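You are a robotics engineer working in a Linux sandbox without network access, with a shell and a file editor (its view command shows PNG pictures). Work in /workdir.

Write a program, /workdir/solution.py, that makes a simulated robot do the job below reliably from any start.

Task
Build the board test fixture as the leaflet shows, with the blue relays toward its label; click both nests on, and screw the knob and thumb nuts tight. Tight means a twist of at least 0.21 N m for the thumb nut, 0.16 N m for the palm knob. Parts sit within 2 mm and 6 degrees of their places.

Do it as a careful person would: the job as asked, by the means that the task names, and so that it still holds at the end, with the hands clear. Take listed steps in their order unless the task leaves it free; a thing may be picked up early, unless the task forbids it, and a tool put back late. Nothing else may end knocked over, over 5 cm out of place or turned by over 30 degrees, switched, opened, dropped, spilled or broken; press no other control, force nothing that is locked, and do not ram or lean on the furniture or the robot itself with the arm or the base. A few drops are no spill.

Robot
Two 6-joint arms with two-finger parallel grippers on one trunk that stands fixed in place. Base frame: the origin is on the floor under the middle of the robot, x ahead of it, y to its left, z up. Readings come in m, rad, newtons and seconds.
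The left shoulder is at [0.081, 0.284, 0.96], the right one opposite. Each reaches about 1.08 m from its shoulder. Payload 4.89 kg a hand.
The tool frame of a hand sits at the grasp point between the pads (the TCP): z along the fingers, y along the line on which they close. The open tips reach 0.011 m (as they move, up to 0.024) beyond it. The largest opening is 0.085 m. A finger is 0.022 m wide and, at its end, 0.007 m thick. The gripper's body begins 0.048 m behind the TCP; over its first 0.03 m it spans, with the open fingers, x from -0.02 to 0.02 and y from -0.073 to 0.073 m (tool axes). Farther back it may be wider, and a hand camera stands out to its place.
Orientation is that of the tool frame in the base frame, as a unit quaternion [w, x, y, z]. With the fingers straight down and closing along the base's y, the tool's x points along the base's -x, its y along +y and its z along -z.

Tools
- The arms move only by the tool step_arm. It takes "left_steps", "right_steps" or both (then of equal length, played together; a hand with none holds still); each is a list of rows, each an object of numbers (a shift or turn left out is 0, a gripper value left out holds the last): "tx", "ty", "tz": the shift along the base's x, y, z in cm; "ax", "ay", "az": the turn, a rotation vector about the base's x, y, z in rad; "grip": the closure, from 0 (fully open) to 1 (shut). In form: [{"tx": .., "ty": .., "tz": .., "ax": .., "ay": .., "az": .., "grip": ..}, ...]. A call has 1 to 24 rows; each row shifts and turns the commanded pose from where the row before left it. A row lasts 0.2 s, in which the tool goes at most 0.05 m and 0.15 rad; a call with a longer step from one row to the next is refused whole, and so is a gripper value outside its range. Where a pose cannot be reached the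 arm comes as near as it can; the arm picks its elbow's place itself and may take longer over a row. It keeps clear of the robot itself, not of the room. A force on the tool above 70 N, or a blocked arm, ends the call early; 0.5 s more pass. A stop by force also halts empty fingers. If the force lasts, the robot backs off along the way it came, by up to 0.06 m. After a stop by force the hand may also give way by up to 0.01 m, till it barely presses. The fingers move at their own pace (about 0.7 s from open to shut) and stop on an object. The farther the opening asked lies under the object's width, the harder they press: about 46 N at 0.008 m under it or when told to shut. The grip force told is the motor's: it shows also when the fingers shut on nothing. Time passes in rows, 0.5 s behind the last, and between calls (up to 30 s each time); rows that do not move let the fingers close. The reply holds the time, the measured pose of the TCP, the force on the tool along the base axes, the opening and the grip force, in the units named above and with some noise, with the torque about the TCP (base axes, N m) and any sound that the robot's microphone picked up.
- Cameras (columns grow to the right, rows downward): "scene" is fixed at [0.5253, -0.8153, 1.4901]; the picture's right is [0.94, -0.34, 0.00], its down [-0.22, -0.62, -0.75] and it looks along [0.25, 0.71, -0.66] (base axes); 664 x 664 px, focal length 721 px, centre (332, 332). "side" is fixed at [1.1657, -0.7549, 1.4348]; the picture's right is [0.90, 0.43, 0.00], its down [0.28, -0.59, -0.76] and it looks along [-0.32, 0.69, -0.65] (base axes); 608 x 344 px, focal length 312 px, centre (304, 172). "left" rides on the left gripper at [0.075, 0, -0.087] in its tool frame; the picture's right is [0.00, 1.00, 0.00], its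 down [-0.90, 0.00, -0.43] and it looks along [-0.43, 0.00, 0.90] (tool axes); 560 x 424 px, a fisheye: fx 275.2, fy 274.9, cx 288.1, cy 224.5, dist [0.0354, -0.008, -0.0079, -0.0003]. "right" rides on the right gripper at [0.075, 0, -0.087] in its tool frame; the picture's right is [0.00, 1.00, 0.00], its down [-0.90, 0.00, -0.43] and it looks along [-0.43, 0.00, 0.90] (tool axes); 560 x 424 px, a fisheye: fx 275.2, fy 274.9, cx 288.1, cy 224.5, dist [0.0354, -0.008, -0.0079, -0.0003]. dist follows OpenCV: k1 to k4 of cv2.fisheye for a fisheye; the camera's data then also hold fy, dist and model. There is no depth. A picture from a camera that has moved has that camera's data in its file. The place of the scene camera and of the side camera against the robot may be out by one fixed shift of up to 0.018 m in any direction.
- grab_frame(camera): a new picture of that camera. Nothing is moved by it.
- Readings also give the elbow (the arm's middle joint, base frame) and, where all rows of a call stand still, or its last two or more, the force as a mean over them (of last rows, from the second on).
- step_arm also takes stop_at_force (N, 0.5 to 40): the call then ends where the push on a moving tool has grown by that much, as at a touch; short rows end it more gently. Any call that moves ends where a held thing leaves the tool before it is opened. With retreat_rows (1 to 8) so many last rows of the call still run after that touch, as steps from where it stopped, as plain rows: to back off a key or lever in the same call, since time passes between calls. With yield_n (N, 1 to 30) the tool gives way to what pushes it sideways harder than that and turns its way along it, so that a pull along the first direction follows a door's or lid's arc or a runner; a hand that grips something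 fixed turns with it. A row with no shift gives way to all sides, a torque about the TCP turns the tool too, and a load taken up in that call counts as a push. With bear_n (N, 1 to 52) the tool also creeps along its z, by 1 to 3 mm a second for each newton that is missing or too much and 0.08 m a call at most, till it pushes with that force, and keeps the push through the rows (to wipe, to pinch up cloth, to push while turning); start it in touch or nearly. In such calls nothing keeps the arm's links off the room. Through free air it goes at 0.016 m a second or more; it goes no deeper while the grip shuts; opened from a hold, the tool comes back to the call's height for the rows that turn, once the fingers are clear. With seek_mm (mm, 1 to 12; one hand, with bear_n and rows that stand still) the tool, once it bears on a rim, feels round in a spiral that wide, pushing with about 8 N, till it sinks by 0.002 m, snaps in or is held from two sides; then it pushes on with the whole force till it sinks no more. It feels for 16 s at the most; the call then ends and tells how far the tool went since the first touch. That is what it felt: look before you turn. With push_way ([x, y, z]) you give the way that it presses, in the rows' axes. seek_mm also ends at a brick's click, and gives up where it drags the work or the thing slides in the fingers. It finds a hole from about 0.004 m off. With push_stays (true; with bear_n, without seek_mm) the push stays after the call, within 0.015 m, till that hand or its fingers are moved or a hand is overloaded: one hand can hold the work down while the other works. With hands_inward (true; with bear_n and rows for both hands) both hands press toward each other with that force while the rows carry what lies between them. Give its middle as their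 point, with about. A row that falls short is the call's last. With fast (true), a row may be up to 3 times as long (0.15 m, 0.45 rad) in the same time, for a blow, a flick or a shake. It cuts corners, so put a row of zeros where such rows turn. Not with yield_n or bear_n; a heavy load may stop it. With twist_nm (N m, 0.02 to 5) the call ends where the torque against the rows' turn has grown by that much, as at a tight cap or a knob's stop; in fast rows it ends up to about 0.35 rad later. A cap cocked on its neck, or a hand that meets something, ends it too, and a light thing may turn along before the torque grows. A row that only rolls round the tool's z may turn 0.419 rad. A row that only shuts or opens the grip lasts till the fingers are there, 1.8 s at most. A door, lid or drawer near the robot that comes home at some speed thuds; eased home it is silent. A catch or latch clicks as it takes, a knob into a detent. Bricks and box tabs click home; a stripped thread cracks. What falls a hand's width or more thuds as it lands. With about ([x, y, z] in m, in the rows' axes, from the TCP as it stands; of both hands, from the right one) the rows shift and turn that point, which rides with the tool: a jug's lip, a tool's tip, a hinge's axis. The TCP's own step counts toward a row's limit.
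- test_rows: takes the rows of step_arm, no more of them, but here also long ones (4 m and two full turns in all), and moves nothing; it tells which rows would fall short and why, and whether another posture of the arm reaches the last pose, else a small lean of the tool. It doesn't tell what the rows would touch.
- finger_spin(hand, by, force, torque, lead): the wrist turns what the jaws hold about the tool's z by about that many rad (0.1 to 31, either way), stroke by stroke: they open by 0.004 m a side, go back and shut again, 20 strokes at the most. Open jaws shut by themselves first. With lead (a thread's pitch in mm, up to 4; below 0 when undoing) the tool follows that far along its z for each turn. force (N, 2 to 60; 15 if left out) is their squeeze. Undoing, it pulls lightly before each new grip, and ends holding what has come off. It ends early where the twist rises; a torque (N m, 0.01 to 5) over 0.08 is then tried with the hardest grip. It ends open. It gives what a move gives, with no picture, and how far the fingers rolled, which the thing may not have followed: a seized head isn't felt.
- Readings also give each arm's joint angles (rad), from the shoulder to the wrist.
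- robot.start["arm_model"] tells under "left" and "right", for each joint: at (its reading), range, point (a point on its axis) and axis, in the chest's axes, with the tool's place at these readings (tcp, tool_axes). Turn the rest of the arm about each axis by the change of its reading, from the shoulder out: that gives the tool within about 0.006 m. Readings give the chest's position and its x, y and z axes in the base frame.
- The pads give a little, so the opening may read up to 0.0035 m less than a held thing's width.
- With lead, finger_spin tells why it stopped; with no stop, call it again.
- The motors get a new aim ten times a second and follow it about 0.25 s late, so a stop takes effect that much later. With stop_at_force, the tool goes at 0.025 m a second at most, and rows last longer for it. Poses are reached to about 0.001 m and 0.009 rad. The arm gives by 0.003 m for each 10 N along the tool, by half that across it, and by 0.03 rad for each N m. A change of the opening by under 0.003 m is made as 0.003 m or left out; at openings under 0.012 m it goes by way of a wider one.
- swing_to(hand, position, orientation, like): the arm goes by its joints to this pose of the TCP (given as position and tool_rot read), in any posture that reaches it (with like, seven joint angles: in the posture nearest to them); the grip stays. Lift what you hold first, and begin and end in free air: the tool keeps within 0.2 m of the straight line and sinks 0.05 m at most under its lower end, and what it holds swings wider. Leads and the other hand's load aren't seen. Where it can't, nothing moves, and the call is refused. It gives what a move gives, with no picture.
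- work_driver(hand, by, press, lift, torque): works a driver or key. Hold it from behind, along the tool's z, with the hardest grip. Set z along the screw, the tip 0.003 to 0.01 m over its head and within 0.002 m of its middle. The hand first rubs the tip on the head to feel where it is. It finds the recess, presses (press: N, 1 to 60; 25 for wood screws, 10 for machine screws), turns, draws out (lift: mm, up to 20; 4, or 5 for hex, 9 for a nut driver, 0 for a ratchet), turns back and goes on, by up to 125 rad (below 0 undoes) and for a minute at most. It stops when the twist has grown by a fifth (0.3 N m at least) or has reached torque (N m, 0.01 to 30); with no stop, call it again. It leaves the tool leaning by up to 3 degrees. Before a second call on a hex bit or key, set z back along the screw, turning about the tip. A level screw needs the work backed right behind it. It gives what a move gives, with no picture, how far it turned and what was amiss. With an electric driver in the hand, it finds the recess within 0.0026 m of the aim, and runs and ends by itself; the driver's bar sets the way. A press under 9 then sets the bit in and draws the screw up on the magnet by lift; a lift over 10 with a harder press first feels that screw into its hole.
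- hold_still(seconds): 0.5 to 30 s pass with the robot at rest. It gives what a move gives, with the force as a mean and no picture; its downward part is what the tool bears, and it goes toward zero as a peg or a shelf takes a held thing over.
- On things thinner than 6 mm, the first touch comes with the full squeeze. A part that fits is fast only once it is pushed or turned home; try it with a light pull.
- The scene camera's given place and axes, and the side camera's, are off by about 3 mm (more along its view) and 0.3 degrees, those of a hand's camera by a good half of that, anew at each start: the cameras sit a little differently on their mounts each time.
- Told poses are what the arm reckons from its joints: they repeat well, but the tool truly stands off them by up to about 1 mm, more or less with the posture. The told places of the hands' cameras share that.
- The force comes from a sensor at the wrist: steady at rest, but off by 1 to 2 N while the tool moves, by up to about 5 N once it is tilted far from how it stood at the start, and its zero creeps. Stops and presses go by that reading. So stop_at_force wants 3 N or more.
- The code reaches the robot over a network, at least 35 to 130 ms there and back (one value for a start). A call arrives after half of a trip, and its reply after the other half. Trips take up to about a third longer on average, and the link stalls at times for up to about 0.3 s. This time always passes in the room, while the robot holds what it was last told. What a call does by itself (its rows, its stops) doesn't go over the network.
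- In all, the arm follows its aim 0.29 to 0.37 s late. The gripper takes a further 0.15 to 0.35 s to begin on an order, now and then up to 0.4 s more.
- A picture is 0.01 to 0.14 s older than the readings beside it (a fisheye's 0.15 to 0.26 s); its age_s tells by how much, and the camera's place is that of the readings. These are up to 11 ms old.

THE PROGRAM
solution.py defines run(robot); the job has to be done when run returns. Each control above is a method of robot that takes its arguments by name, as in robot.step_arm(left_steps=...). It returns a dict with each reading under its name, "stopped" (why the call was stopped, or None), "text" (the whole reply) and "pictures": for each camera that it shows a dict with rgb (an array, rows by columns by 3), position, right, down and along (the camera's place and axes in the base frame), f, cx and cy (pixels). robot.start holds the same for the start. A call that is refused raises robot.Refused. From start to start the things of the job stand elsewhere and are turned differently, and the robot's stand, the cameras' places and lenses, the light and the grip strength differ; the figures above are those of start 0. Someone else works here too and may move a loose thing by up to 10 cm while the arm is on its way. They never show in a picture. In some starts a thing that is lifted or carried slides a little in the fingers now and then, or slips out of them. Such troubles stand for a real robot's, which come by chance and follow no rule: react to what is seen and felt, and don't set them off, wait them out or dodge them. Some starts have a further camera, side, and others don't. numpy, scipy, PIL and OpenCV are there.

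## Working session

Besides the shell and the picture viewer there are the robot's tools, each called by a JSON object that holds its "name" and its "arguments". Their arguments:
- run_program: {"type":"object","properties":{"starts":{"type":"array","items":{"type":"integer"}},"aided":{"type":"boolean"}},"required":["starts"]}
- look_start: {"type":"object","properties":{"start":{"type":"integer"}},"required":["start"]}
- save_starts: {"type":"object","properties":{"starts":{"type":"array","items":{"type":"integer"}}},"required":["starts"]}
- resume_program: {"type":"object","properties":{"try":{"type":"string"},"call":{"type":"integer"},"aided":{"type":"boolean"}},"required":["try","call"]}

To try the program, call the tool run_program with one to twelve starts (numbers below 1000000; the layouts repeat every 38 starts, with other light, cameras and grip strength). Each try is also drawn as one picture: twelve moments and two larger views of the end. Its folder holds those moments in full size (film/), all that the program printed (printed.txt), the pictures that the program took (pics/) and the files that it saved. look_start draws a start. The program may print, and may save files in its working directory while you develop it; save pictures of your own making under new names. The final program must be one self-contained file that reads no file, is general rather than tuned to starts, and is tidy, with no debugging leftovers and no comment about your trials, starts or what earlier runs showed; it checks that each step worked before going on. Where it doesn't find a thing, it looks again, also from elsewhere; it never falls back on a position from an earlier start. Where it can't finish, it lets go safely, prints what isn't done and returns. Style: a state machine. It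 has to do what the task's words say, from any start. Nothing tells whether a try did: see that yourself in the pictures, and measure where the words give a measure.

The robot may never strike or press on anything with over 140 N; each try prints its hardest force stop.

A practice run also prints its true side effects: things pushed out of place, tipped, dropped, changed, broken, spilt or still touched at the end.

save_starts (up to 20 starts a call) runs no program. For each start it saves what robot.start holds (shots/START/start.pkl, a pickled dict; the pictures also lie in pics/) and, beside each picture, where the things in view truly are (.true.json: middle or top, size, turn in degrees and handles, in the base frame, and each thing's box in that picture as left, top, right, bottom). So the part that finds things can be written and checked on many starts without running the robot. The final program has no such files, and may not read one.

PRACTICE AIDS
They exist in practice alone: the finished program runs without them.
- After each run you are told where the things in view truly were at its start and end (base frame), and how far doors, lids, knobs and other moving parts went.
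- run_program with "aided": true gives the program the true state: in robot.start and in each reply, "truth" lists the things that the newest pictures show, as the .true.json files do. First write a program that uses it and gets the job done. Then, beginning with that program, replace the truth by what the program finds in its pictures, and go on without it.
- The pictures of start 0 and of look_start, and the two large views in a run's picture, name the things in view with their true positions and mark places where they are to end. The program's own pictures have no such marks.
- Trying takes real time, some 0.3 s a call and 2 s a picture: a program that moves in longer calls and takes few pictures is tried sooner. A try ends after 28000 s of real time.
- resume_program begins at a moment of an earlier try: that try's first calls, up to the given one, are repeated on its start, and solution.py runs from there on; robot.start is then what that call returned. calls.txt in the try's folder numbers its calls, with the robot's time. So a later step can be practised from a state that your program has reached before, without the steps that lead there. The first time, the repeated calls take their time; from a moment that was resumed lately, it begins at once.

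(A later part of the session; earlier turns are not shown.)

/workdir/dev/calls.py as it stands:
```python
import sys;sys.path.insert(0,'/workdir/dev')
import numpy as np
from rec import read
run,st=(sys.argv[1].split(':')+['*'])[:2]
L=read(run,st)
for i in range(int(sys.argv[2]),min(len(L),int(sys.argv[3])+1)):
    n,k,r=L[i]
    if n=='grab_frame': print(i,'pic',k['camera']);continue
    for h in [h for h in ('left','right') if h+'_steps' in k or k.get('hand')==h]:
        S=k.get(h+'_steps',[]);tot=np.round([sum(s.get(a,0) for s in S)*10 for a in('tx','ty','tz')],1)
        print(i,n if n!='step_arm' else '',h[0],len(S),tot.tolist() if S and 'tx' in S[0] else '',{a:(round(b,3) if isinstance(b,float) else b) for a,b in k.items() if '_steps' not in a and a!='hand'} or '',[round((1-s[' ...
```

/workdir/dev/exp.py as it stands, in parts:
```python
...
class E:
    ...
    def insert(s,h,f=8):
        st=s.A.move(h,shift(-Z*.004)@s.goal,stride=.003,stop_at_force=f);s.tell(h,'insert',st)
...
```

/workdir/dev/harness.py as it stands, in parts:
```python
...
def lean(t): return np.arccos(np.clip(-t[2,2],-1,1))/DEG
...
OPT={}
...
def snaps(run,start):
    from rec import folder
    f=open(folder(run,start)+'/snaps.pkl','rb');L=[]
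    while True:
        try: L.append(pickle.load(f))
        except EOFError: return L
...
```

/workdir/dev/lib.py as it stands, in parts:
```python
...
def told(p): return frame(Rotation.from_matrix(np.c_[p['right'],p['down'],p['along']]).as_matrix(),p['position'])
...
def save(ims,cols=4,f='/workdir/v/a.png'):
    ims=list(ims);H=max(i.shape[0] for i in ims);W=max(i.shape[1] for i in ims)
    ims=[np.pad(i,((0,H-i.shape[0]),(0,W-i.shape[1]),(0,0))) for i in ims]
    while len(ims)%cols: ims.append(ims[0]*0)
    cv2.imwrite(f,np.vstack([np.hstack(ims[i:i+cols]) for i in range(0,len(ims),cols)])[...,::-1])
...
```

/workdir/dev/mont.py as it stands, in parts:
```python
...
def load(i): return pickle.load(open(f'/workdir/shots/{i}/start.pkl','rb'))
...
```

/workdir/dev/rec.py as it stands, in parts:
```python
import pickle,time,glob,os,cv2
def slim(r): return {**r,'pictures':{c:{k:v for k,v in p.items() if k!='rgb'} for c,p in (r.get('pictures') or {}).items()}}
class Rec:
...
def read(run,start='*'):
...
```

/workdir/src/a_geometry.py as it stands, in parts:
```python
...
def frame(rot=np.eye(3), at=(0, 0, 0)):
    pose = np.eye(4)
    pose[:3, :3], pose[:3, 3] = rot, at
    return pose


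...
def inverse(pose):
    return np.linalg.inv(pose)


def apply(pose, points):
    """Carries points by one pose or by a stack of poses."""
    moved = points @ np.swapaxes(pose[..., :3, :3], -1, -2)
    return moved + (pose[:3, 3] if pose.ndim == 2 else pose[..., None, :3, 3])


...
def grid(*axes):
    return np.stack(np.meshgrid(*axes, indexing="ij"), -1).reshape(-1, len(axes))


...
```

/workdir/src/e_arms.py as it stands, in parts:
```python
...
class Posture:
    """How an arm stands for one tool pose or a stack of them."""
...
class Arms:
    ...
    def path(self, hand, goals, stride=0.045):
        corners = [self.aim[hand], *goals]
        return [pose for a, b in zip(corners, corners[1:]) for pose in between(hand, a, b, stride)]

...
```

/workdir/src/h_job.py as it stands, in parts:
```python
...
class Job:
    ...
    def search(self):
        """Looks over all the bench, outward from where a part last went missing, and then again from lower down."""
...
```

```bash
cd /workdir; mv runs/023_start101/pics runs/023_start101/keep; cat > solution.py <<'E'
import os, sys
sys.path.insert(0, '/workdir/dev')
from harness import run, OPT
E
```

```text
(no output)
```

{"name": "run_program", "arguments": {"starts": [81,86,91,94,104,105,107,108,110,112], "aided": true}}

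```text
start 81: the program ran to its end; ended at 1307 s after 715 calls; force stops 0; side effects: none; picture: runs/024_start81/film.png
truly, at the start (base frame, m): fixture base middle [0.721, -0.079, 0.791], turned -168.0 degrees; relay board middle [0.627, -0.25, 0.752], turned 90.0 degrees; brass pillar middle [0.892, 0.295, 0.76], turned 45.0 degrees; brass pillar middle [0.948, 0.101, 0.76], turned 100.0 degrees; brass pillar middle [0.952, -0.055, 0.76], turned -109.0 degrees; brass pillar middle [0.677, 0.315, 0.771], turned -48.0 degrees; probe plate middle [0.829, -0.299, 0.764], turned -77.0 degrees; press plate middle [0.742, -0.319, 0.769], turned -77.0 degrees; probe block middle [0.703, 0.172, 0.749], turned -97.0 degrees; spring sleeve middle [0.925, 0.027, 0.755], turned -159.0 degrees; presser pin middle [0.731, 0.098, 0.756], turned 74.0 degrees; probe block middle [0.79, 0.058, 0.749], turned 174.0 degrees; spring sleeve middle [0.64, 0.175, 0.755], turned -160.0 degrees; presser pin middle [0.691, 0.052, 0.756], turned 7.0 degrees; board nest middle [0.702, 0.307, 0.745], turned -104.0 degrees; thumb nut middle [0.623, -0.479, 0.747], turned -32.0 degrees
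truly, at the end (base frame, m): fixture base middle [0.721, -0.079, 0.791], turned -168.0 degrees; relay board middle [0.721, -0.079, 0.768], turned -167.0 degrees; brass pillar middle [0.768, -0.049, 0.77], turned 43.0 degrees; brass pillar middle [0.674, -0.109, 0.77], turned -69.0 degrees; brass pillar middle [0.666, -0.071, 0.77], turned 51.0 degrees; brass pillar middle [0.776, -0.087, 0.77], turned -18.0 degrees; probe plate middle [0.721, -0.079, 0.787], turned 12.0 degrees; press plate middle [0.721, -0.079, 0.83], turned 12.0 degrees; probe block middle [0.747, -0.073, 0.79], turned -168.0 degrees; spring sleeve middle [0.648, -0.095, 0.806], turned 47.0 degrees; presser pin middle [0.746, -0.074, 0.823], turned 59.0 degrees; probe block middle [0.696, -0.085, 0.79], turned -167.0 degrees; spring sleeve middle [0.793, -0.063, 0.806], turned -177.0 degrees; presser pin middle [0.695, -0.084, 0.823], turned -10.0 degrees; board nest middle [0.747, -0.073, 0.797], turned -167.0 degrees; thumb nut middle [0.793, -0.063, 0.836], turned -50.0 degrees
carry: the probe block slipped out
grasp: the thumb nut has moved
The fixture is built.

start 86: the program ran to its end; ended at 1289 s after 699 calls; force stops 0; side effects: none; picture: runs/024_start86/film.png
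truly, at the start (base frame, m): fixture base middle [0.543, -0.002, 0.791], turned 48.0 degrees; relay board middle [0.555, -0.232, 0.762], turned 7.0 degrees; brass pillar middle [0.475, 0.224, 0.76], turned 59.0 degrees; brass pillar middle [0.489, 0.285, 0.76], turned 35.0 degrees; brass pillar middle [0.846, 0.251, 0.76], turned 52.0 degrees; brass pillar middle [0.738, -0.082, 0.76], turned -50.0 degrees; probe plate middle [0.741, -0.285, 0.764], turned -96.0 degrees; press plate middle [0.652, -0.275, 0.769], turned -96.0 degrees; probe block middle [0.705, 0.016, 0.749], turned 56.0 degrees; spring sleeve middle [0.786, 0.364, 0.755], turned -161.0 degrees; presser pin middle [0.675, 0.085, 0.756], turned -1.0 degrees; probe block middle [0.818, 0.068, 0.749], turned -179.0 degrees; spring sleeve middle [0.745, 0.116, 0.755], turned 85.0 degrees; presser pin middle [0.485, 0.186, 0.756], turned -19.0 degrees; board nest middle [0.569, 0.18, 0.745], turned 120.0 degrees; thumb nut middle [0.69, -0.06, 0.747], turned 6.0 degrees
truly, at the end (base frame, m): fixture base middle [0.545, -0.001, 0.791], turned 48.0 degrees; relay board middle [0.544, -0.001, 0.768], turned 48.0 degrees; brass pillar middle [0.566, 0.05, 0.77], turned 62.0 degrees; brass pillar middle [0.524, -0.052, 0.77], turned 34.0 degrees; brass pillar middle [0.496, -0.026, 0.77], turned -28.0 degrees; brass pillar middle [0.594, 0.025, 0.77], turned -2.0 degrees; probe plate middle [0.545, -0.001, 0.787], turned -133.0 degrees; press plate middle [0.545, -0.001, 0.83], turned -132.0 degrees; probe block middle [0.563, 0.018, 0.79], turned 47.0 degrees; spring sleeve middle [0.595, 0.054, 0.806], turned 161.0 degrees; presser pin middle [0.527, -0.021, 0.823], turned 28.0 degrees; probe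 block middle [0.527, -0.021, 0.79], turned -133.0 degrees; spring sleeve middle [0.495, -0.056, 0.806], turned 88.0 degrees; presser pin middle [0.562, 0.018, 0.823], turned 31.0 degrees; board nest middle [0.527, -0.02, 0.797], turned -133.0 degrees; thumb nut middle [0.495, -0.055, 0.836], turned -108.0 degrees
grasp: the nest has moved
The fixture is built.

start 91: the program ran to its end; ended at 1347 s after 690 calls; force stops 0; side effects: none; picture: runs/024_start91/film.png
truly, at the start (base frame, m): fixture base middle [0.737, 0.089, 0.791], turned -174.0 degrees; relay board middle [0.889, 0.003, 0.748], turned 118.0 degrees; brass pillar middle [1.003, 0.178, 0.76], turned -103.0 degrees; brass pillar middle [1.023, -0.013, 0.76], turned 101.0 degrees; brass pillar middle [0.795, 0.463, 0.76], turned -73.0 degrees; brass pillar middle [0.876, 0.433, 0.76], turned -59.0 degrees; probe plate middle [0.949, -0.239, 0.764], turned -82.0 degrees; press plate middle [0.86, -0.252, 0.769], turned -82.0 degrees; probe block middle [0.7, -0.02, 0.749], turned 153.0 degrees; spring sleeve middle [0.767, 0.221, 0.755], turned 39.0 degrees; presser pin middle [1.009, 0.335, 0.756], turned 79.0 degrees; probe block middle [0.81, -0.045, 0.749], turned 33.0 degrees; spring sleeve middle [0.676, 0.492, 0.755], turned -9.0 degrees; presser pin middle [0.979, 0.232, 0.756], turned -117.0 degrees; board nest middle [0.928, 0.123, 0.745], turned 79.0 degrees; thumb nut middle [0.786, -0.382, 0.747], turned -161.0 degrees
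truly, at the end (base frame, m): fixture base middle [0.737, 0.089, 0.791], turned -174.0 degrees; relay board middle [0.737, 0.089, 0.768], turned -174.0 degrees; brass pillar middle [0.688, 0.064, 0.77], turned 96.0 degrees; brass pillar middle [0.787, 0.113, 0.77], turned 23.0 degrees; brass pillar middle [0.791, 0.075, 0.77], turned -99.0 degrees; brass pillar middle [0.684, 0.102, 0.77], turned 46.0 degrees; probe plate middle [0.737, 0.089, 0.787], turned 6.0 degrees; press plate middle [0.737, 0.089, 0.83], turned 6.0 degrees; probe block middle [0.712, 0.086, 0.79], turned -174.0 degrees; spring sleeve middle [0.811, 0.097, 0.806], turned 38.0 degrees; presser pin middle [0.763, 0.092, 0.823], turned 73.0 degrees; probe block middle [0.763, 0.092, 0.79], turned 6.0 degrees; spring sleeve middle [0.663, 0.081, 0.806], turned 53.0 degrees; presser pin middle [0.711, 0.086, 0.823], turned -122.0 degrees; board nest middle [0.763, 0.092, 0.796], turned 6.0 degrees; thumb nut middle [0.663, 0.081, 0.836], turned -109.0 degrees
grasp: the probe block slipped out
The fixture is built.

start 94: the program ran to its end; ended at 1289 s after 670 calls; force stops 0; side effects: none; picture: runs/024_start94/film.png
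truly, at the start (base frame, m): fixture base middle [0.779, -0.069, 0.791], turned -166.0 degrees; relay board middle [0.69, -0.297, 0.76], turned -108.0 degrees; brass pillar middle [0.724, 0.371, 0.76], turned 37.0 degrees; brass pillar middle [0.597, 0.282, 0.76], turned -95.0 degrees; brass pillar middle [0.836, 0.1, 0.76], turned 72.0 degrees; brass pillar middle [0.656, 0.204, 0.76], turned 24.0 degrees; probe plate middle [0.873, -0.253, 0.764], turned -91.0 degrees; press plate middle [0.783, -0.252, 0.769], turned -91.0 degrees; probe block middle [0.827, 0.48, 0.749], turned 0.0 degrees; spring sleeve middle [0.656, 0.448, 0.755], turned 22.0 degrees; presser pin middle [0.639, 0.002, 0.756], turned 2.0 degrees; probe block middle [0.666, 0.072, 0.749], turned 87.0 degrees; spring sleeve middle [0.555, -0.102, 0.755], turned 24.0 degrees; presser pin middle [0.934, 0.384, 0.756], turned -49.0 degrees; board nest middle [0.937, 0.305, 0.745], turned 155.0 degrees; thumb nut middle [0.969, -0.316, 0.747], turned 34.0 degrees
truly, at the end (base frame, m): fixture base middle [0.779, -0.068, 0.791], turned -167.0 degrees; relay board middle [0.779, -0.068, 0.768], turned -167.0 degrees; brass pillar middle [0.732, -0.099, 0.77], turned 0.0 degrees; brass pillar middle [0.724, -0.062, 0.77], turned -96.0 degrees; brass pillar middle [0.834, -0.075, 0.77], turned 89.0 degrees; probe plate middle [0.779, -0.069, 0.787], turned -167.0 degrees; press plate middle [0.779, -0.069, 0.83], turned -167.0 degrees; probe block middle [0.753, -0.075, 0.79], turned -166.0 degrees; spring sleeve middle [0.706, -0.085, 0.805], turned 64.0 degrees; presser pin middle [0.804, -0.062, 0.823], turned -4.0 degrees; probe block middle [0.804, -0.063, 0.79], turned 13.0 degrees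; spring sleeve middle [0.85, -0.051, 0.806], turned 24.0 degrees; presser pin middle [0.754, -0.074, 0.822], turned -84.0 degrees; board nest middle [0.753, -0.075, 0.796], turned -166.0 degrees; thumb nut middle [0.851, -0.051, 0.836], turned 37.0 degrees; board nest middle [0.804, -0.063, 0.796], turned 13.0 degrees
The fixture is built.

start 104: the program ran to its end; ended at 1258 s after 707 calls; force stops 0; side effects: none; picture: runs/024_start104/film.png
truly, at the start (base frame, m): fixture base middle [0.777, -0.044, 0.791], turned 3.0 degrees; relay board middle [0.728, -0.301, 0.758], turned 138.0 degrees; brass pillar middle [0.79, 0.331, 0.76], turned 13.0 degrees; brass pillar middle [0.876, 0.392, 0.76], turned 86.0 degrees; brass pillar middle [0.777, 0.402, 0.76], turned -152.0 degrees; brass pillar middle [0.723, 0.406, 0.76], turned -178.0 degrees; probe plate middle [0.94, -0.363, 0.764], turned -103.0 degrees; press plate middle [0.852, -0.343, 0.769], turned -103.0 degrees; probe block middle [0.705, 0.177, 0.749], turned 50.0 degrees; spring sleeve middle [0.751, 0.112, 0.755], turned -36.0 degrees; presser pin middle [0.656, 0.055, 0.756], turned -170.0 degrees; probe block middle [0.913, -0.015, 0.749], turned 172.0 degrees; spring sleeve middle [0.79, 0.048, 0.755], turned 24.0 degrees; presser pin middle [0.622, 0.396, 0.756], turned 31.0 degrees; board nest middle [0.715, 0.237, 0.745], turned 1.0 degrees; thumb nut middle [0.757, -0.154, 0.747], turned 16.0 degrees
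truly, at the end (base frame, m): fixture base middle [0.777, -0.046, 0.791], turned 2.0 degrees; relay board middle [0.777, -0.045, 0.768], turned 2.0 degrees; brass pillar middle [0.83, -0.062, 0.77], turned 151.0 degrees; brass pillar middle [0.726, -0.067, 0.77], turned -128.0 degrees; probe plate middle [0.777, -0.046, 0.787], turned -178.0 degrees; press plate middle [0.777, -0.046, 0.83], turned -178.0 degrees; probe block middle [0.752, -0.047, 0.79], turned 2.0 degrees; spring sleeve middle [0.703, -0.049, 0.806], turned -45.0 degrees; presser pin middle [0.803, -0.045, 0.823], turned -164.0 degrees; probe block middle [0.804, -0.045, 0.79], turned 3.0 degrees; spring sleeve middle [0.851, -0.043, 0.806], turned 13.0 degrees; presser pin middle [0.751, -0.047, 0.823], turned -10.0 degrees; board nest middle [0.803, -0.045, 0.796], turned 3.0 degrees; thumb nut middle [0.851, -0.043, 0.836], turned 26.0 degrees; board nest middle [0.752, -0.047, 0.796], turned 1.0 degrees; thumb nut middle [0.703, -0.049, 0.836], turned 178.0 degrees
insert: the nest slipped out
The fixture is built.

start 105: the program ran to its end; ended at 984 s after 495 calls; force stops 0; side effects: none; picture: runs/024_start105/film.png
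truly, at the start (base frame, m): fixture base middle [0.74, -0.033, 0.791], turned -154.0 degrees; relay board middle [0.72, -0.187, 0.748], turned -33.0 degrees; brass pillar middle [0.899, 0.07, 0.76], turned 121.0 degrees; brass pillar middle [0.945, 0.204, 0.76], turned -47.0 degrees; brass pillar middle [0.808, 0.41, 0.76], turned 114.0 degrees; brass pillar middle [0.989, 0.195, 0.76], turned -174.0 degrees; probe plate middle [0.923, -0.333, 0.764], turned -89.0 degrees; press plate middle [0.833, -0.335, 0.769], turned -89.0 degrees; probe block middle [0.905, -0.087, 0.749], turned 33.0 degrees; spring sleeve middle [0.739, 0.329, 0.755], turned -162.0 degrees; presser pin middle [0.676, 0.402, 0.756], turned -159.0 degrees; probe block middle [0.719, 0.185, 0.749], turned 44.0 degrees; spring sleeve middle [0.868, 0.44, 0.755], turned 137.0 degrees; presser pin middle [0.759, 0.179, 0.756], turned 177.0 degrees; board nest middle [0.996, 0.282, 0.745], turned 15.0 degrees; thumb nut middle [0.643, -0.274, 0.747], turned 9.0 degrees
truly, at the end (base frame, m): fixture base middle [0.74, -0.033, 0.791], turned -154.0 degrees; relay board middle [0.74, -0.033, 0.768], turned -154.0 degrees; brass pillar middle [0.702, -0.073, 0.77], turned -33.0 degrees; brass pillar middle [0.685, -0.039, 0.77], turned -134.0 degrees; brass pillar middle [0.778, 0.007, 0.77], turned 101.0 degrees; brass pillar middle [0.795, -0.027, 0.77], turned -34.0 degrees; probe plate middle [0.741, -0.033, 0.787], turned 26.0 degrees; press plate middle [0.833, -0.335, 0.769], turned -89.0 degrees; probe block middle [0.764, -0.022, 0.79], turned 27.0 degrees; spring sleeve middle [0.806, 0.0, 0.806], turned 172.0 degrees; presser pin middle [0.676, 0.402, 0.756], turned -159.0 degrees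; probe block middle [0.717, -0.045, 0.79], turned 27.0 degrees; spring sleeve middle [0.868, 0.44, 0.755], turned 137.0 degrees; presser pin middle [0.759, 0.179, 0.756], turned 177.0 degrees; board nest middle [0.764, -0.022, 0.797], turned 27.0 degrees; thumb nut middle [0.643, -0.274, 0.747], turned 9.0 degrees
study: the left hand was held up
study: the left hand was held up
study: the left hand was held up
study: the left hand was held up
study: the left hand was held up
study: the left hand was held up
study: the left hand was held up
study: the left hand was held up
search: nothing found
study: the left hand was held up
study: the left hand was held up
Not done: sleeve, press plate, presser pin, presser pin, palm knob, thumb nut, thumb nut, tightening the nuts

start 107: the program ran to its end; ended at 1416 s after 776 calls; force stops 0; side effects: none; picture: runs/024_start107/film.png
truly, at the start (base frame, m): fixture base middle [0.851, -0.099, 0.791], turned 103.0 degrees; relay board middle [0.621, -0.068, 0.748], turned -61.0 degrees; brass pillar middle [0.948, 0.086, 0.76], turned 97.0 degrees; brass pillar middle [0.884, 0.036, 0.76], turned -10.0 degrees; brass pillar middle [0.733, 0.181, 0.76], turned -46.0 degrees; brass pillar middle [0.867, 0.307, 0.76], turned -112.0 degrees; probe plate middle [0.791, -0.307, 0.764], turned -91.0 degrees; press plate middle [0.701, -0.306, 0.769], turned -91.0 degrees; probe block middle [0.642, 0.07, 0.749], turned -84.0 degrees; spring sleeve middle [0.675, 0.158, 0.755], turned -122.0 degrees; presser pin middle [0.846, 0.042, 0.756], turned 169.0 degrees; probe block middle [0.614, 0.147, 0.749], turned -50.0 degrees; spring sleeve middle [0.715, 0.007, 0.755], turned -39.0 degrees;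 presser pin middle [0.623, 0.41, 0.756], turned 67.0 degrees; board nest middle [0.703, -0.089, 0.745], turned -54.0 degrees; thumb nut middle [0.849, -0.441, 0.747], turned -64.0 degrees
truly, at the end (base frame, m): fixture base middle [0.853, -0.1, 0.791], turned 103.0 degrees; relay board middle [0.853, -0.1, 0.768], turned 103.0 degrees; brass pillar middle [0.883, -0.146, 0.77], turned -45.0 degrees; brass pillar middle [0.846, -0.155, 0.77], turned -78.0 degrees; brass pillar middle [0.823, -0.054, 0.77], turned 14.0 degrees; brass pillar middle [0.86, -0.045, 0.77], turned -32.0 degrees; probe plate middle [0.853, -0.1, 0.787], turned -77.0 degrees; press plate middle [0.853, -0.1, 0.83], turned -77.0 degrees; probe block middle [0.847, -0.075, 0.79], turned -77.0 degrees; spring sleeve middle [0.869, -0.172, 0.806], turned -136.0 degrees; presser pin middle [0.859, -0.126, 0.823], turned 102.0 degrees; probe block middle [0.859, -0.125, 0.79], turned -77.0 degrees; spring sleeve middle [0.836, -0.028, 0.806], turned -52.0 degrees; presser pin middle [0.847, -0.075, 0.823], turned 2.0 degrees; board nest middle [0.859, -0.126, 0.796], turned -77.0 degrees; thumb nut middle [0.836, -0.028, 0.836], turned -29.0 degrees
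check: the pillar is not in its place
grasp: the fingers missed the pillar
grasp: the fingers missed the nest
The fixture is built.

start 108: the program ran to its end; ended at 1262 s after 713 calls; force stops 0; side effects: none; picture: runs/024_start108/film.png
truly, at the start (base frame, m): fixture base middle [0.725, 0.05, 0.791], turned -90.0 degrees; relay board middle [0.524, -0.186, 0.752], turned -47.0 degrees; brass pillar middle [0.549, 0.409, 0.76], turned 167.0 degrees; brass pillar middle [0.634, 0.486, 0.76], turned -167.0 degrees; brass pillar middle [0.546, 0.232, 0.76], turned 120.0 degrees; brass pillar middle [0.627, 0.043, 0.76], turned -41.0 degrees; probe plate middle [0.764, -0.206, 0.764], turned -91.0 degrees; press plate middle [0.674, -0.205, 0.769], turned -91.0 degrees; probe block middle [0.866, 0.155, 0.749], turned 118.0 degrees; spring sleeve middle [0.836, -0.029, 0.755], turned -54.0 degrees; presser pin middle [0.657, 0.191, 0.756], turned 10.0 degrees; probe block middle [0.864, 0.057, 0.749], turned 147.0 degrees; spring sleeve middle [0.896, 0.274, 0.755], turned 139.0 degrees; presser pin middle [0.662, 0.271, 0.756], turned 78.0 degrees; board nest middle [0.796, 0.479, 0.745], turned 149.0 degrees; thumb nut middle [0.569, -0.044, 0.747], turned 36.0 degrees
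truly, at the end (base frame, m): fixture base middle [0.726, 0.049, 0.791], turned -91.0 degrees; relay board middle [0.725, 0.049, 0.768], turned -91.0 degrees; brass pillar middle [0.745, 0.101, 0.77], turned -151.0 degrees; brass pillar middle [0.706, -0.002, 0.77], turned 73.0 degrees; probe plate middle [0.726, 0.049, 0.787], turned -91.0 degrees; press plate middle [0.725, 0.05, 0.83], turned -90.0 degrees; probe block middle [0.726, 0.023, 0.79], turned 90.0 degrees; spring sleeve middle [0.725, -0.024, 0.806], turned -66.0 degrees; presser pin middle [0.726, 0.075, 0.823], turned 17.0 degrees; probe block middle [0.726, 0.075, 0.79], turned 90.0 degrees; presser pin middle [0.725, 0.024, 0.823], turned 33.0 degrees; board nest middle [0.726, 0.075, 0.796], turned 90.0 degrees; thumb nut middle [0.725, -0.025, 0.836], turned -110.0 degrees; board nest middle [0.726, 0.023, 0.796], turned -90.0 degrees; thumb nut middle [0.726, 0.123, 0.836], turned 42.0 degrees; palm knob middle [0.725, 0.05, 0.845], turned 164.0 degrees
carry: the presser pin slipped out
The fixture is built.

start 110: the program ran to its end; ended at 1258 s after 700 calls; force stops 0; side effects: none; picture: runs/024_start110/film.png
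truly, at the start (base frame, m): fixture base middle [0.79, -0.017, 0.791], turned -57.0 degrees; relay board middle [0.751, -0.44, 0.748], turned 2.0 degrees; brass pillar middle [0.698, 0.251, 0.771], turned 36.0 degrees; brass pillar middle [0.883, 0.35, 0.76], turned -150.0 degrees; brass pillar middle [0.632, 0.151, 0.76], turned 91.0 degrees; brass pillar middle [0.681, 0.17, 0.76], turned -45.0 degrees; probe plate middle [0.843, -0.268, 0.764], turned -81.0 degrees; press plate middle [0.754, -0.282, 0.769], turned -81.0 degrees; probe block middle [0.569, -0.094, 0.749], turned 37.0 degrees; spring sleeve middle [0.921, 0.095, 0.755], turned -150.0 degrees; presser pin middle [0.881, 0.172, 0.756], turned -141.0 degrees; probe block middle [0.618, 0.255, 0.749], turned -158.0 degrees; spring sleeve middle [0.645, 0.387, 0.755], turned 154.0 degrees; presser pin middle [0.628, 0.094, 0.756], turned 54.0 degrees; board nest middle [1.031, 0.244, 0.745], turned 161.0 degrees; thumb nut middle [0.771, -0.543, 0.747], turned 28.0 degrees
truly, at the end (base frame, m): fixture base middle [0.79, -0.017, 0.791], turned -57.0 degrees; relay board middle [0.79, -0.017, 0.768], turned -57.0 degrees; brass pillar middle [0.746, 0.016, 0.77], turned -65.0 degrees; brass pillar middle [0.834, -0.051, 0.77], turned 140.0 degrees; brass pillar middle [0.802, -0.072, 0.77], turned -41.0 degrees; probe plate middle [0.79, -0.017, 0.787], turned -57.0 degrees; press plate middle [0.79, -0.018, 0.83], turned -57.0 degrees; probe block middle [0.776, 0.004, 0.79], turned -57.0 degrees; spring sleeve middle [0.83, -0.08, 0.806], turned -154.0 degrees; presser pin middle [0.803, -0.039, 0.823], turned -91.0 degrees; probe block middle [0.804, -0.039, 0.79], turned 122.0 degrees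; spring sleeve middle [0.75, 0.045, 0.806], turned -145.0 degrees; presser pin middle [0.776, 0.004, 0.823], turned 57.0 degrees; board nest middle [0.804, -0.039, 0.796], turned 122.0 degrees; thumb nut middle [0.75, 0.045, 0.836], turned 18.0 degrees; board nest middle [0.776, 0.004, 0.796], turned 123.0 degrees
grasp: the thumb nut has moved
The fixture is built.

start 112: the program ran to its end; ended at 1346 s after 717 calls; force stops 0; side effects: none; picture: runs/024_start112/film.png
truly, at the start (base frame, m): fixture base middle [0.783, -0.037, 0.791], turned 103.0 degrees; relay board middle [0.786, -0.429, 0.748], turned -129.0 degrees; brass pillar middle [0.696, 0.144, 0.771], turned 148.0 degrees; brass pillar middle [0.709, 0.182, 0.76], turned -130.0 degrees; brass pillar middle [0.902, 0.115, 0.76], turned -2.0 degrees; brass pillar middle [0.616, 0.153, 0.76], turned -23.0 degrees; probe plate middle [0.905, -0.263, 0.764], turned -92.0 degrees; press plate middle [0.815, -0.26, 0.769], turned -92.0 degrees; probe block middle [0.947, -0.027, 0.749], turned 170.0 degrees; spring sleeve middle [0.668, 0.028, 0.755], turned -36.0 degrees; presser pin middle [0.759, 0.205, 0.756], turned 45.0 degrees; probe block middle [1.027, 0.302, 0.749], turned 146.0 degrees; spring sleeve middle [0.895, -0.055, 0.755], turned -126.0 degrees; presser pin middle [0.753, 0.314, 0.756], turned 177.0 degrees; board nest middle [0.71, 0.145, 0.745], turned -3.0 degrees; thumb nut middle [0.666, -0.136, 0.747], turned 74.0 degrees
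truly, at the end (base frame, m): fixture base middle [0.785, -0.04, 0.791], turned 101.0 degrees; relay board middle [0.785, -0.039, 0.768], turned 101.0 degrees; brass pillar middle [0.757, 0.008, 0.77], turned 177.0 degrees; brass pillar middle [0.814, -0.087, 0.77], turned -91.0 degrees; brass pillar middle [0.776, -0.095, 0.77], turned -36.0 degrees; brass pillar middle [0.794, 0.015, 0.77], turned -33.0 degrees; probe plate middle [0.785, -0.04, 0.787], turned -79.0 degrees; press plate middle [0.785, -0.04, 0.83], turned -79.0 degrees; probe block middle [0.78, -0.014, 0.79], turned 101.0 degrees; spring sleeve middle [0.799, -0.113, 0.806], turned -55.0 degrees; presser pin middle [0.79, -0.065, 0.823], turned 34.0 degrees; probe block middle [0.791, -0.065, 0.79], turned 101.0 degrees; spring sleeve middle [0.771, 0.033, 0.806], turned -111.0 degrees; presser pin middle [0.78, -0.014, 0.823], turned 70.0 degrees; board nest middle [0.78, -0.014, 0.796], turned -79.0 degrees; thumb nut middle [0.799, -0.112, 0.836], turned -83.0 degrees
survey: the left hand was held up
survey: the left hand was held up
survey: the left hand was held up
survey: the left hand was held up
survey: the left hand was held up
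survey: the left hand was held up
The fixture is built.
```

```bash
cd /workdir; for s in 105 107 112 104; do mv runs/024_start$s/pics runs/024_start$s/keep; done; N=26 python3 dev/lg.py 24:105 24:112 24:107 24:104 | grep -v "SITS True\|SITS False.* 1 0"; grep -h "tight " runs/024*/log.txt | awk '{print $4,$5,$6}' | sort | uniq -c
```

```text
== 105 layout 29
[230] grasp nest [960.6, 93.5, 745.6] up1.00 s0.95 l c7.4 lean30/30 g6/2  
[284] grasp sleeve [738.8, 328.9, 754.6] up1.00 s1.00 l c0.0 lean0/0 g6/6 err(-0,-0,-0;0/0) 
[307] study SETBACK the left hand was held up  4 (left hand): the arm was blocked (forearm on something outside); the comm
[320] search > choose  [([868.5, 440.0, 755.3], 0.96)]
[320] audit > choose  
[323] study SETBACK the left hand was held up  4 (left hand): the arm was blocked (forearm on something outside); the comm
[340] search > choose  [([868.0, 439.9, 754.8], 0.98)]
[340] audit > choose  
[343] study SETBACK the left hand was held up  4 (left hand): the arm was blocked (forearm on something outside); the comm
[381] search > choose  [([868.1, 440.4, 755.0], 1.01)]
[381] audit > choose  
[384] study SETBACK the left hand was held up  4 (left hand): the arm was blocked (forearm on something outside); the comm
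[407] search > choose  []
[407] audit > choose  
[410] study SETBACK the left hand was held up  5 (left hand): the arm was blocked (forearm on something outside); the comm
[425] search > choose  []
[425] audit > choose  
[428] study SETBACK the left hand was held up  4 (left hand): the arm was blocked (forearm on something outside); the comm
[433] search > choose  []
[433] audit > choose  
...
[490] search > choose  [([867.8, 439.9, 754.6], 0.99)]
[490] audit > choose  
[493] study SETBACK the left hand was held up  4 (left hand): the arm was blocked (forearm on something outside); the comm
[495] withdraw > None   | ;0/0) cpu54 t513 real12 
== 112 layout 36
[8] survey SETBACK the left hand was held up  12 (left hand): the arm was blocked
[13] survey SETBACK the left hand was held up  11 (left hand): the arm was blocked
[18] survey SETBACK the left hand was held up  12 (left hand): the arm was blocked (forearm on something outside); the com
[23] survey SETBACK the left hand was held up  12 (left hand): the arm was blocked (forearm on something outside); the com
[28] survey SETBACK the left hand was held up  12 (left hand): the arm was blocked
[33] survey SETBACK the left hand was held up  12 (left hand): the arm was blocked
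[58] audit > choose  
[111] grasp pillar [616.0, 152.7, 760.4] up1.00 s0.86 l c0.3 lean0/0 g6/6 err(-0,-0,0;0/0) 
[167] grasp pillar [708.8, 182.3, 759.1] up1.00 s0.77 r c0.4 lean0/0 g6/6 err(-0,0,-1;1/0) 
[220] grasp probe block [946.0, -26.7, 749.5] up1.00 s0.85 r c4.1 lean16/16 g6/6 err(-1,0,1;0/0) 
[244] grasp probe block [1027.3, 302.2, 748.6] up1.00 s0.89 l c4.1 lean16/16 g6/6 err(0,0,-0;0/0) 
[261]   SEEK 12 [0.3, 0.3, -1.3, -0.3, -0.1, -0.1] None
[270] grasp nest [805.2, 428.9, 745.1] up1.00 s0.93 l c0.7 lean0/0 g6/6  
[280]   hold [-0.3, -0.0, 5.6, 0.0, 5.6, 0.1] 0.89 err(0,-0,0;5/6)
[399] grasp presser pin [758.7, 204.5, 756.6] up1.00 s0.89 l c0.2 lean0/0 g6/6 err(-0,-1,1;0/0) 
...
[690]   base [2.0, -2.9, -0.5, 0.1, 0.2, -1.4] [0.67 0.78]
[701]   tight thumb nut lean0 n42 t1317 real41
[714]   tight thumb nut lean0 n42 t1337 real42
[717] withdraw > None   | t lean0 n42 t1337 real42
== 107 layout 31
[28] survey > choose ([('pin', 0.63), ('pin', 0.63)], 22, array([ 0.98, -0.05])) 
[82] grasp pillar [867.7, 306.4, 760.0] up1.00 s0.83 l c1.9 lean5/5 g6/4 err(1,-1,-0;0/0) 
[138] grasp pillar [947.9, 85.9, 761.0] up1.00 s0.92 l c4.7 lean22/22 g6/4 err(-0,-0,1;0/0) 
[151]   hold [-8.9, -0.1, 1.4, -0.1, -10.0, -0.2] 0.84 ERR(-2,4,-5;10/1)
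[163]   SITS False pillar 2 0.4 empty [] ERR(1,-11,5;0/84)
[163] check SETBACK the pillar is not in its place 
[170] follow > choose  []
[177] grasp pillar [880.4, -134.9, 764.8] up-0.12 s0.75 r c17.7 lean5/28 g4/6 RELAY err(0,0,1;83/84) 
[185] grasp SETBACK the fingers missed the pillar  1 (right hand): the held thing left the tool
[193] grasp pillar [884.2, -136.1, 762.4] up0.01 s0.80 r c20.1 lean0/41 g3/6 RELAY err(-1,-0,-2;89/90) 
[202]   hold [-0.3, -0.1, -2.1, -0.0, 0.8, 0.1] 0.77 err(0,-0,-1;89/90)
[207] set_down > choose  
[216] audit > choose  
[220] grasp pillar [582.3, -107.4, 746.2] up-0.02 s0.78 r c8.4 lean52/37 g6/6 err(-1,-1,0;91/90) 
[268] grasp probe block [614.0, 145.5, 748.3] up1.00 s0.88 r c0.9 lean0/0 g6/6 err(-0,-1,-1;0/0) 
[281]   hold [-0.1, 0.0, 0.2, -0.1, 0.3, -0.0] 0.69 ERR(-1,-1,-3;0/0)
[284]   SEEK 12 [-0.2, -1.1, -0.3, 0.5, -0.0, 0.1] None
...
[733]   tight thumb nut lean0 n42 t1338 real40
[762]   tight thumb nut lean0 n42 t1386 real42
[773]   tight thumb nut lean0 n42 t1406 real42
[776] withdraw > None   | t lean0 n42 t1406 real42
== 104 layout 28
[32] grasp relay board [728.3, -301.2, 758.7] up0.97 s0.85 r c1.0 lean13/2 g6/6 err(0,-0,1;14/14) 
[229] grasp nest [714.5, 236.5, 745.0] up1.00 s0.91 l c0.3 lean0/0 g6/6 err(-1,-1,0;0/0) 
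[239]   hold [-0.3, -0.0, 6.0, -0.1, -0.2, 0.2] 0.85 err(0,0,-0;0/1)
[245] insert SETBACK the nest slipped out  3 (left hand): the held thing left the tool
[253] follow > choose  []
[257] grasp nest [803.5, -49.0, 801.4] up0.98 s0.89 r c0.6 lean11/1 g6/6 err(1,0,0;11/11) 
[278] audit > choose  
[285] grasp nest [648.9, 321.1, 745.8] up1.00 s0.93 l c0.4 lean0/0 g6/6  
[314] press_on > check  
[394] grasp presser pin [621.7, 395.5, 757.3] up1.00 s0.88 l c0.6 lean0/0 g6/6 err(-0,-0,1;0/0) 
[422] grasp presser pin [656.7, 54.5, 756.9] up1.00 s0.95 l c0.2 lean0/0 g6/6 err(1,-1,1;1/0) 
[450] grasp palm knob [839.1, -549.1, 756.5] up1.00 s0.97 r c0.0 lean0/0 g6/6  
[519]   tight palm knob lean0 n41 t913 real25
[586] grasp thumb nut [757.9, -153.9, 748.4] up1.00 s0.91 r c0.0 lean0/0 g6/6 err(1,0,1;0/0) 
[665]   tight thumb nut lean0 n41 t1194 real37
[685]   tight thumb nut lean0 n41 t1224 real38
[703]   tight thumb nut lean0 n41 t1248 real39
[707] withdraw > None   | t lean0 n41 t1248 real39
      2 knob lean0 n41
      7 knob lean0 n42
      7 nut lean0 n41
     18 nut lean0 n42
      1 nut lean1 n41
      1 nut lean1 n42
```

```bash
cd /workdir; python3 dev/calls.py 24:105 305 308 | cut -c1-220; python3 dev/calls.py 24:112 5 9 | cut -c1-220; python3 - <<'E'
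import sys;sys.path.insert(0,'/workdir/dev')
from harness import *
for st,n in ((105,307),(105,410),(112,8),(112,18)):
    L=read(24,st);r=L[n][2];d=[d for d in snaps(24,st) if d['n']<n][-1];lf=d['leaflet'];lf2=snaps(24,st)[-1]['leaflet']
    tool=frame(Rotation.from_quat(np.roll(r['left_tool_rot'],-1)).as_matrix(),r['left_position']);P=Posture('left',tool)
    print(st,n,r['left_position'],r['left_elbow'],r['left_joint angles'],'lean',lean(tool))
    print('  leaflet',lf[:2,3],np.arctan2(lf[1,0],lf[0,0])/DEG,'final',lf2[:2,3],np.arctan2(lf2[1,0],lf2[0,0])/DEG)
    for k in('wrist','bend','forearm'): print('  ',k,getattr(P,k),(apply(inverse(lf2),getattr(P,k))*1e3).round())
    print('   elbow',(apply(inverse(lf2),np.array(r['left_elbow']))*1e3).round(), 'tcp',(apply(inverse(lf2),tool[:3,3])*1e3).round())
E
ls runs/024_start105/film | head -20; python3 dev/m.py v/a.png 1 2 0 runs/024_start105/keep/000_scene.png runs/024_start112/keep/000_scene.png 2>&1 | tail -1; cat dev/m.py
```

```text
305  l 12 [55.9, 393.6, -39.9]   549.5 [0.8624, 0.3942, 0.8442] w 0.0852 0.0 [0.3, -0.4, 0.0] [0.07, 0.04, -0.01]  
306 pic left
307  l 4 [31.2, 61.7, 3.0]   551.0 [0.8842, 0.435, 0.8467] w 0.0852 0.1 [0.9, -0.1, -0.2] [0.02, 0.12, -0.04] stopped in row 4 (left hand): the arm was blocked (forearm on something out {'the left forearm leant on someth
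308  l 3 [0.0, 0.0, 20.0]   552.4 [0.8848, 0.435, 0.8675] w 0.0852 0.1 [1.0, -0.1, -0.7] [-0.01, 0.14, -0.03]  {'the left forearm leant on something, up to 43 N': '', 'hardest press of base, trunk or arm so far': '31 N',
5 pic left
6 pic right
7  r 16 [-370.1, -400.0, 60.1]   10.8 [0.3306, -0.6002, 1.12] w 0.0851 0.1 [0.3, 0.7, 0.4] [-0.1, 0.06, 0.0]  
8  l 12 [136.4, 353.8, -108.7]   14.4 [0.7848, 0.4818, 0.9601] w 0.0851 0.0 [0.4, 0.6, -0.5] [-0.08, 0.08, -0.01] stopped in row 12 (left hand): the arm was blocked; the commanded pose is n {'the left forearm leant on so
9  l 3 [0.0, 0.0, 20.0]   15.8 [0.7848, 0.4812, 0.9804] w 0.0851 0.0 [0.5, 0.6, 0.0] [-0.08, 0.08, -0.01]  {'stops so far': '1'}
105 307 [0.8842, 0.435, 0.8467] [0.379, 0.4739, 1.2351] [-0.188, 0.866, 0.0, 1.133, 2.135, 1.548, -0.864] lean 7.880676315538179
  leaflet [ 1.03 -0.02] -94.30595636117489 final [ 1.03 -0.02] -94.30595636117489
   wrist [0.85 0.43 1.09] [-444. -214.  343.]
   bend [0.75 0.42 1.07] [-418. -310.  330.]
   forearm [0.73 0.55 1.07] [-548. -345.  330.]
   elbow [-449. -688.  493.] tcp [-447. -182.  103.]
105 410 [0.8921, 0.4224, 0.8507] [0.3781, 0.4689, 1.2369] [-0.175, 0.86, 0.0, 1.15, 2.197, 1.536, -0.869] lean 10.81252609225455
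  leaflet [ 1.03 -0.02] -94.30595636117489 final [ 1.03 -0.02] -94.30595636117489
   wrist [0.85 0.42 1.09] [-433. -218.  345.]
   bend [0.75 0.41 1.07] [-409. -313.  327.]
   forearm [0.73 0.54 1.07] [-538. -346.  327.]
   elbow [-444. -688.  495.] tcp [-435. -173.  107.]
112 8 [0.7848, 0.4818, 0.9601] [0.2868, 0.4771, 1.3149] [-0.278, 0.583, 0.0, 1.286, 1.89, 1.55, -0.175] lean 1.8470174850787995
  leaflet [1.04 0.03] -99.67936917130068 final [ 1.02 -0.06] -99.46274408527796
   wrist [0.78 0.49 1.2 ] [-494. -330.  459.]
   bend [0.68 0.46 1.2 ] [-451. -421.  457.]
   forearm [0.64 0.59 1.2 ] [-572. -478.  457.]
   elbow [-405. -814.  571.] tcp [-492. -322.  218.]
112 18 [0.7735, 0.4969, 0.9625] [0.2779, 0.48, 1.32] [-0.298, 0.562, 0.0, 1.314, 1.897, 1.562, -0.178] lean 1.3941894105358197
  leaflet [1.04 0.03] -99.63278418966354 final [ 1.02 -0.06] -99.46274408527796
   wrist [0.77 0.5  1.2 ] [-504. -342.  462.]
   bend [0.67 0.47 1.2 ] [-459. -432.  459.]
   forearm [0.63 0.6  1.2 ] [-579. -492.  459.]
   elbow [-406. -823.  576.] tcp [-505. -336.  220.]
00_0s.png
01_39s.png
02_82s.png
03_124s.png
04_175s.png
05_250s.png
06_314s.png
07_439s.png
08_605s.png
09_798s.png
10_886s.png
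11_984s.png
ValueError: not enough values to unpack (expected 4, got 1)
import sys,cv2,numpy as np
# usage: m.py out scale cols [crop x0,y0,x1,y1 or -] files...
out,sc,cols,crop=sys.argv[1],float(sys.argv[2]),int(sys.argv[3]),sys.argv[4]
ims=[]
for f in sys.argv[5:]:
    im=cv2.imread(f)
    if crop!='-':
        x0,y0,x1,y1=map(int,crop.split(','));im=im[y0:y1,x0:x1]
    im=cv2.resize(im,None,fx=sc,fy=sc,interpolation=cv2.INTER_CUBIC if sc>=1 else cv2.INTER_AREA)
    if ims: im=cv2.resize(im,ims[0].shape[1::-1])
    cv2.putText(im,f.split('/')[-1][:-4],(5,15),0,0.5,(0,255,255),1);ims.append(im)
while len(ims)%cols: ims.append(ims[0]*0)
cv2.imwrite(out,np.vstack([np.hstack(ims[i:i+cols]) for i in range(0,len(ims),cols)]))
```

View /workdir/runs/024_start105/film.png

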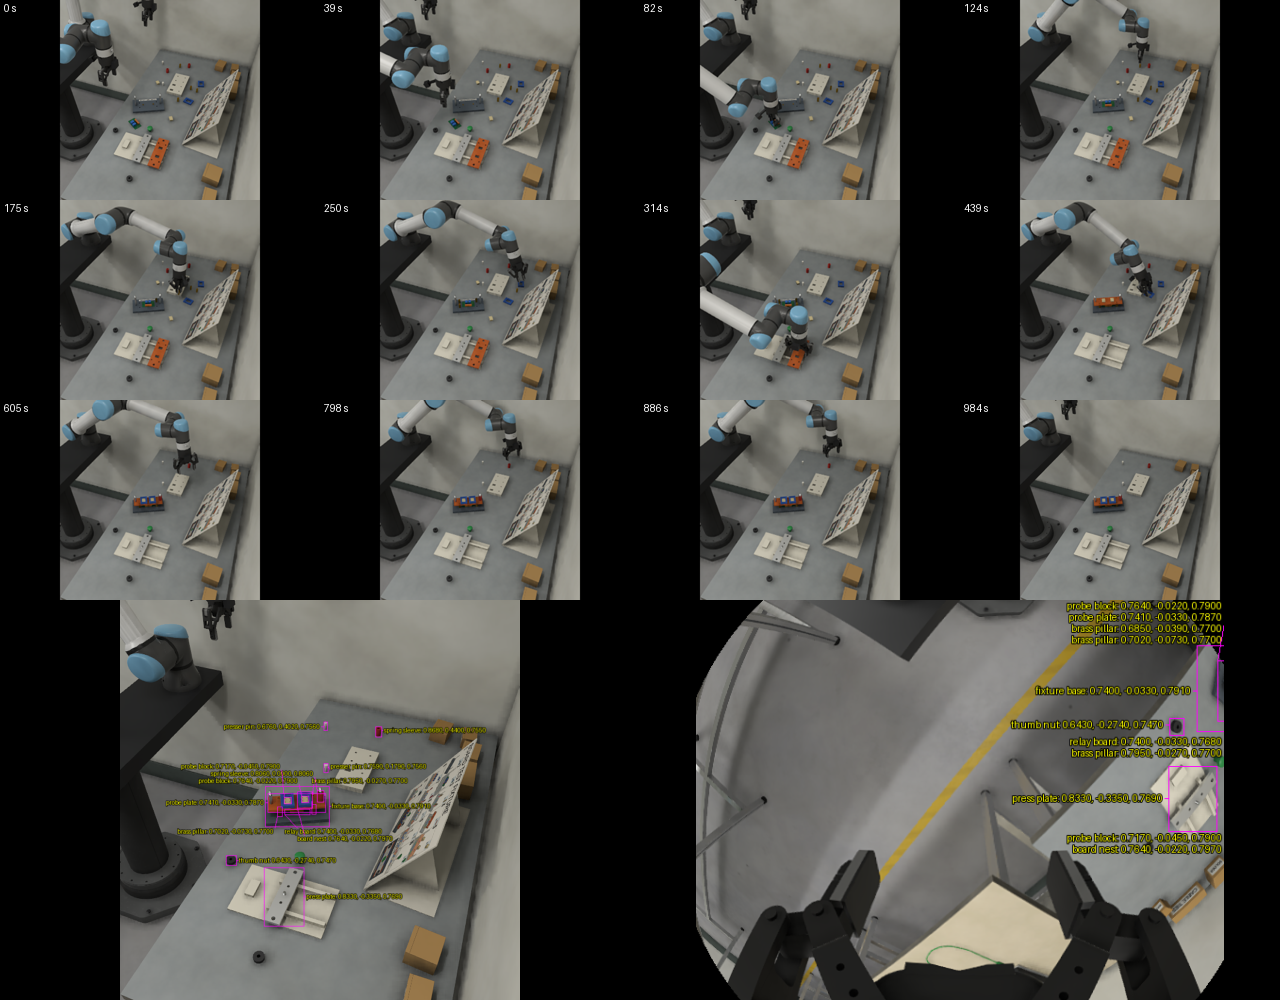

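```bash
cd /workdir; cat > dev/keys.py <<'E'
import sys,glob,re;sys.path.insert(0,'/workdir/dev')
from rec import read
for run in sys.argv[1:]:
  for d in sorted(glob.glob(f'/workdir/runs/{int(run):03d}_*')):
    st=d.split('start')[-1];L=read(run,st);K={}
    for i,(n,k,r) in enumerate(L):
        for x in r:
            if x not in L[0][2] and not re.search('allow|mean|stopped in|heard|stops so far|first touch|frames',x): K.setdefault(re.sub(r'\d+','#',x)[:60],[]).append(i)
    print(run,st,{k:(len(v),v[0]) for k,v in K.items()})
E
python3 dev/keys.py 22 23 24 | cut -c1-330; cat > /tmp/w.py <<'E'
import sys;sys.path.insert(0,'/workdir/dev')
from lib import *
ims=[]
xs,ys=np.arange(1.45,0.1,-.005),np.arange(.95,-1.05,-.005)
P=grid(xs,ys,[BENCH])
for s in (29,36,11,0,20,23,1,24,14,17,15,32):
    S=pickle.load(open(f'shots/{s}/start.pkl','rb'));p=S['pictures']['scene'];q=apply(inverse(told(p)),P)
    px=np.c_[p['cx']+p['f']*q[:,0]/q[:,2],p['cy']+p['f']*q[:,1]/q[:,2]].reshape(len(xs),len(ys),2).astype(np.float32)
    im=cv2.remap(np.asarray(p['rgb']),px,None,cv2.INTER_LINEAR)
    for y in (.6,0,-.6): cv2.line(im,(int((.95-y)/.005),0),(int((.95-y)/.005),len(xs)),(255,0,255),1)
    cv2.putText(im,str(s),(4,14),0,.5,(255,255,0),1);ims.append(im)
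save(ims,4)
E
python3 /tmp/w.py
```

```text
22 111 {'taken': (178, 2)}
22 77 {'taken': (217, 2)}
22 78 {'taken': (155, 2)}
22 96 {'taken': (200, 2), 'left hand out of reach, approached as far as the arm can': (2, 492)}
23 100 {'taken': (150, 2)}
23 101 {'taken': (156, 2)}
23 80 {'taken': (138, 2)}
23 90 {'taken': (139, 2)}
23 92 {'taken': (133, 2)}
23 93 {'taken': (149, 2)}
23 97 {'taken': (133, 2)}
23 99 {'taken': (134, 2)}
24 104 {'taken': (139, 2)}
24 105 {'taken': (146, 2), 'the left forearm leant on something, up to # N': (21, 307), 'hardest press of base, trunk or arm so far': (123, 308)}
24 107 {'taken': (160, 2)}
24 108 {'taken': (137, 2)}
24 110 {'taken': (141, 2)}
24 112 {'taken': (148, 2), 'the left forearm leant on something, up to # N': (10, 8), 'hardest press of base, trunk or arm so far': (560, 18)}
24 81 {'taken': (144, 2)}
24 86 {'taken': (135, 2)}
24 91 {'taken': (141, 2)}
24 94 {'taken': (130, 2)}
```

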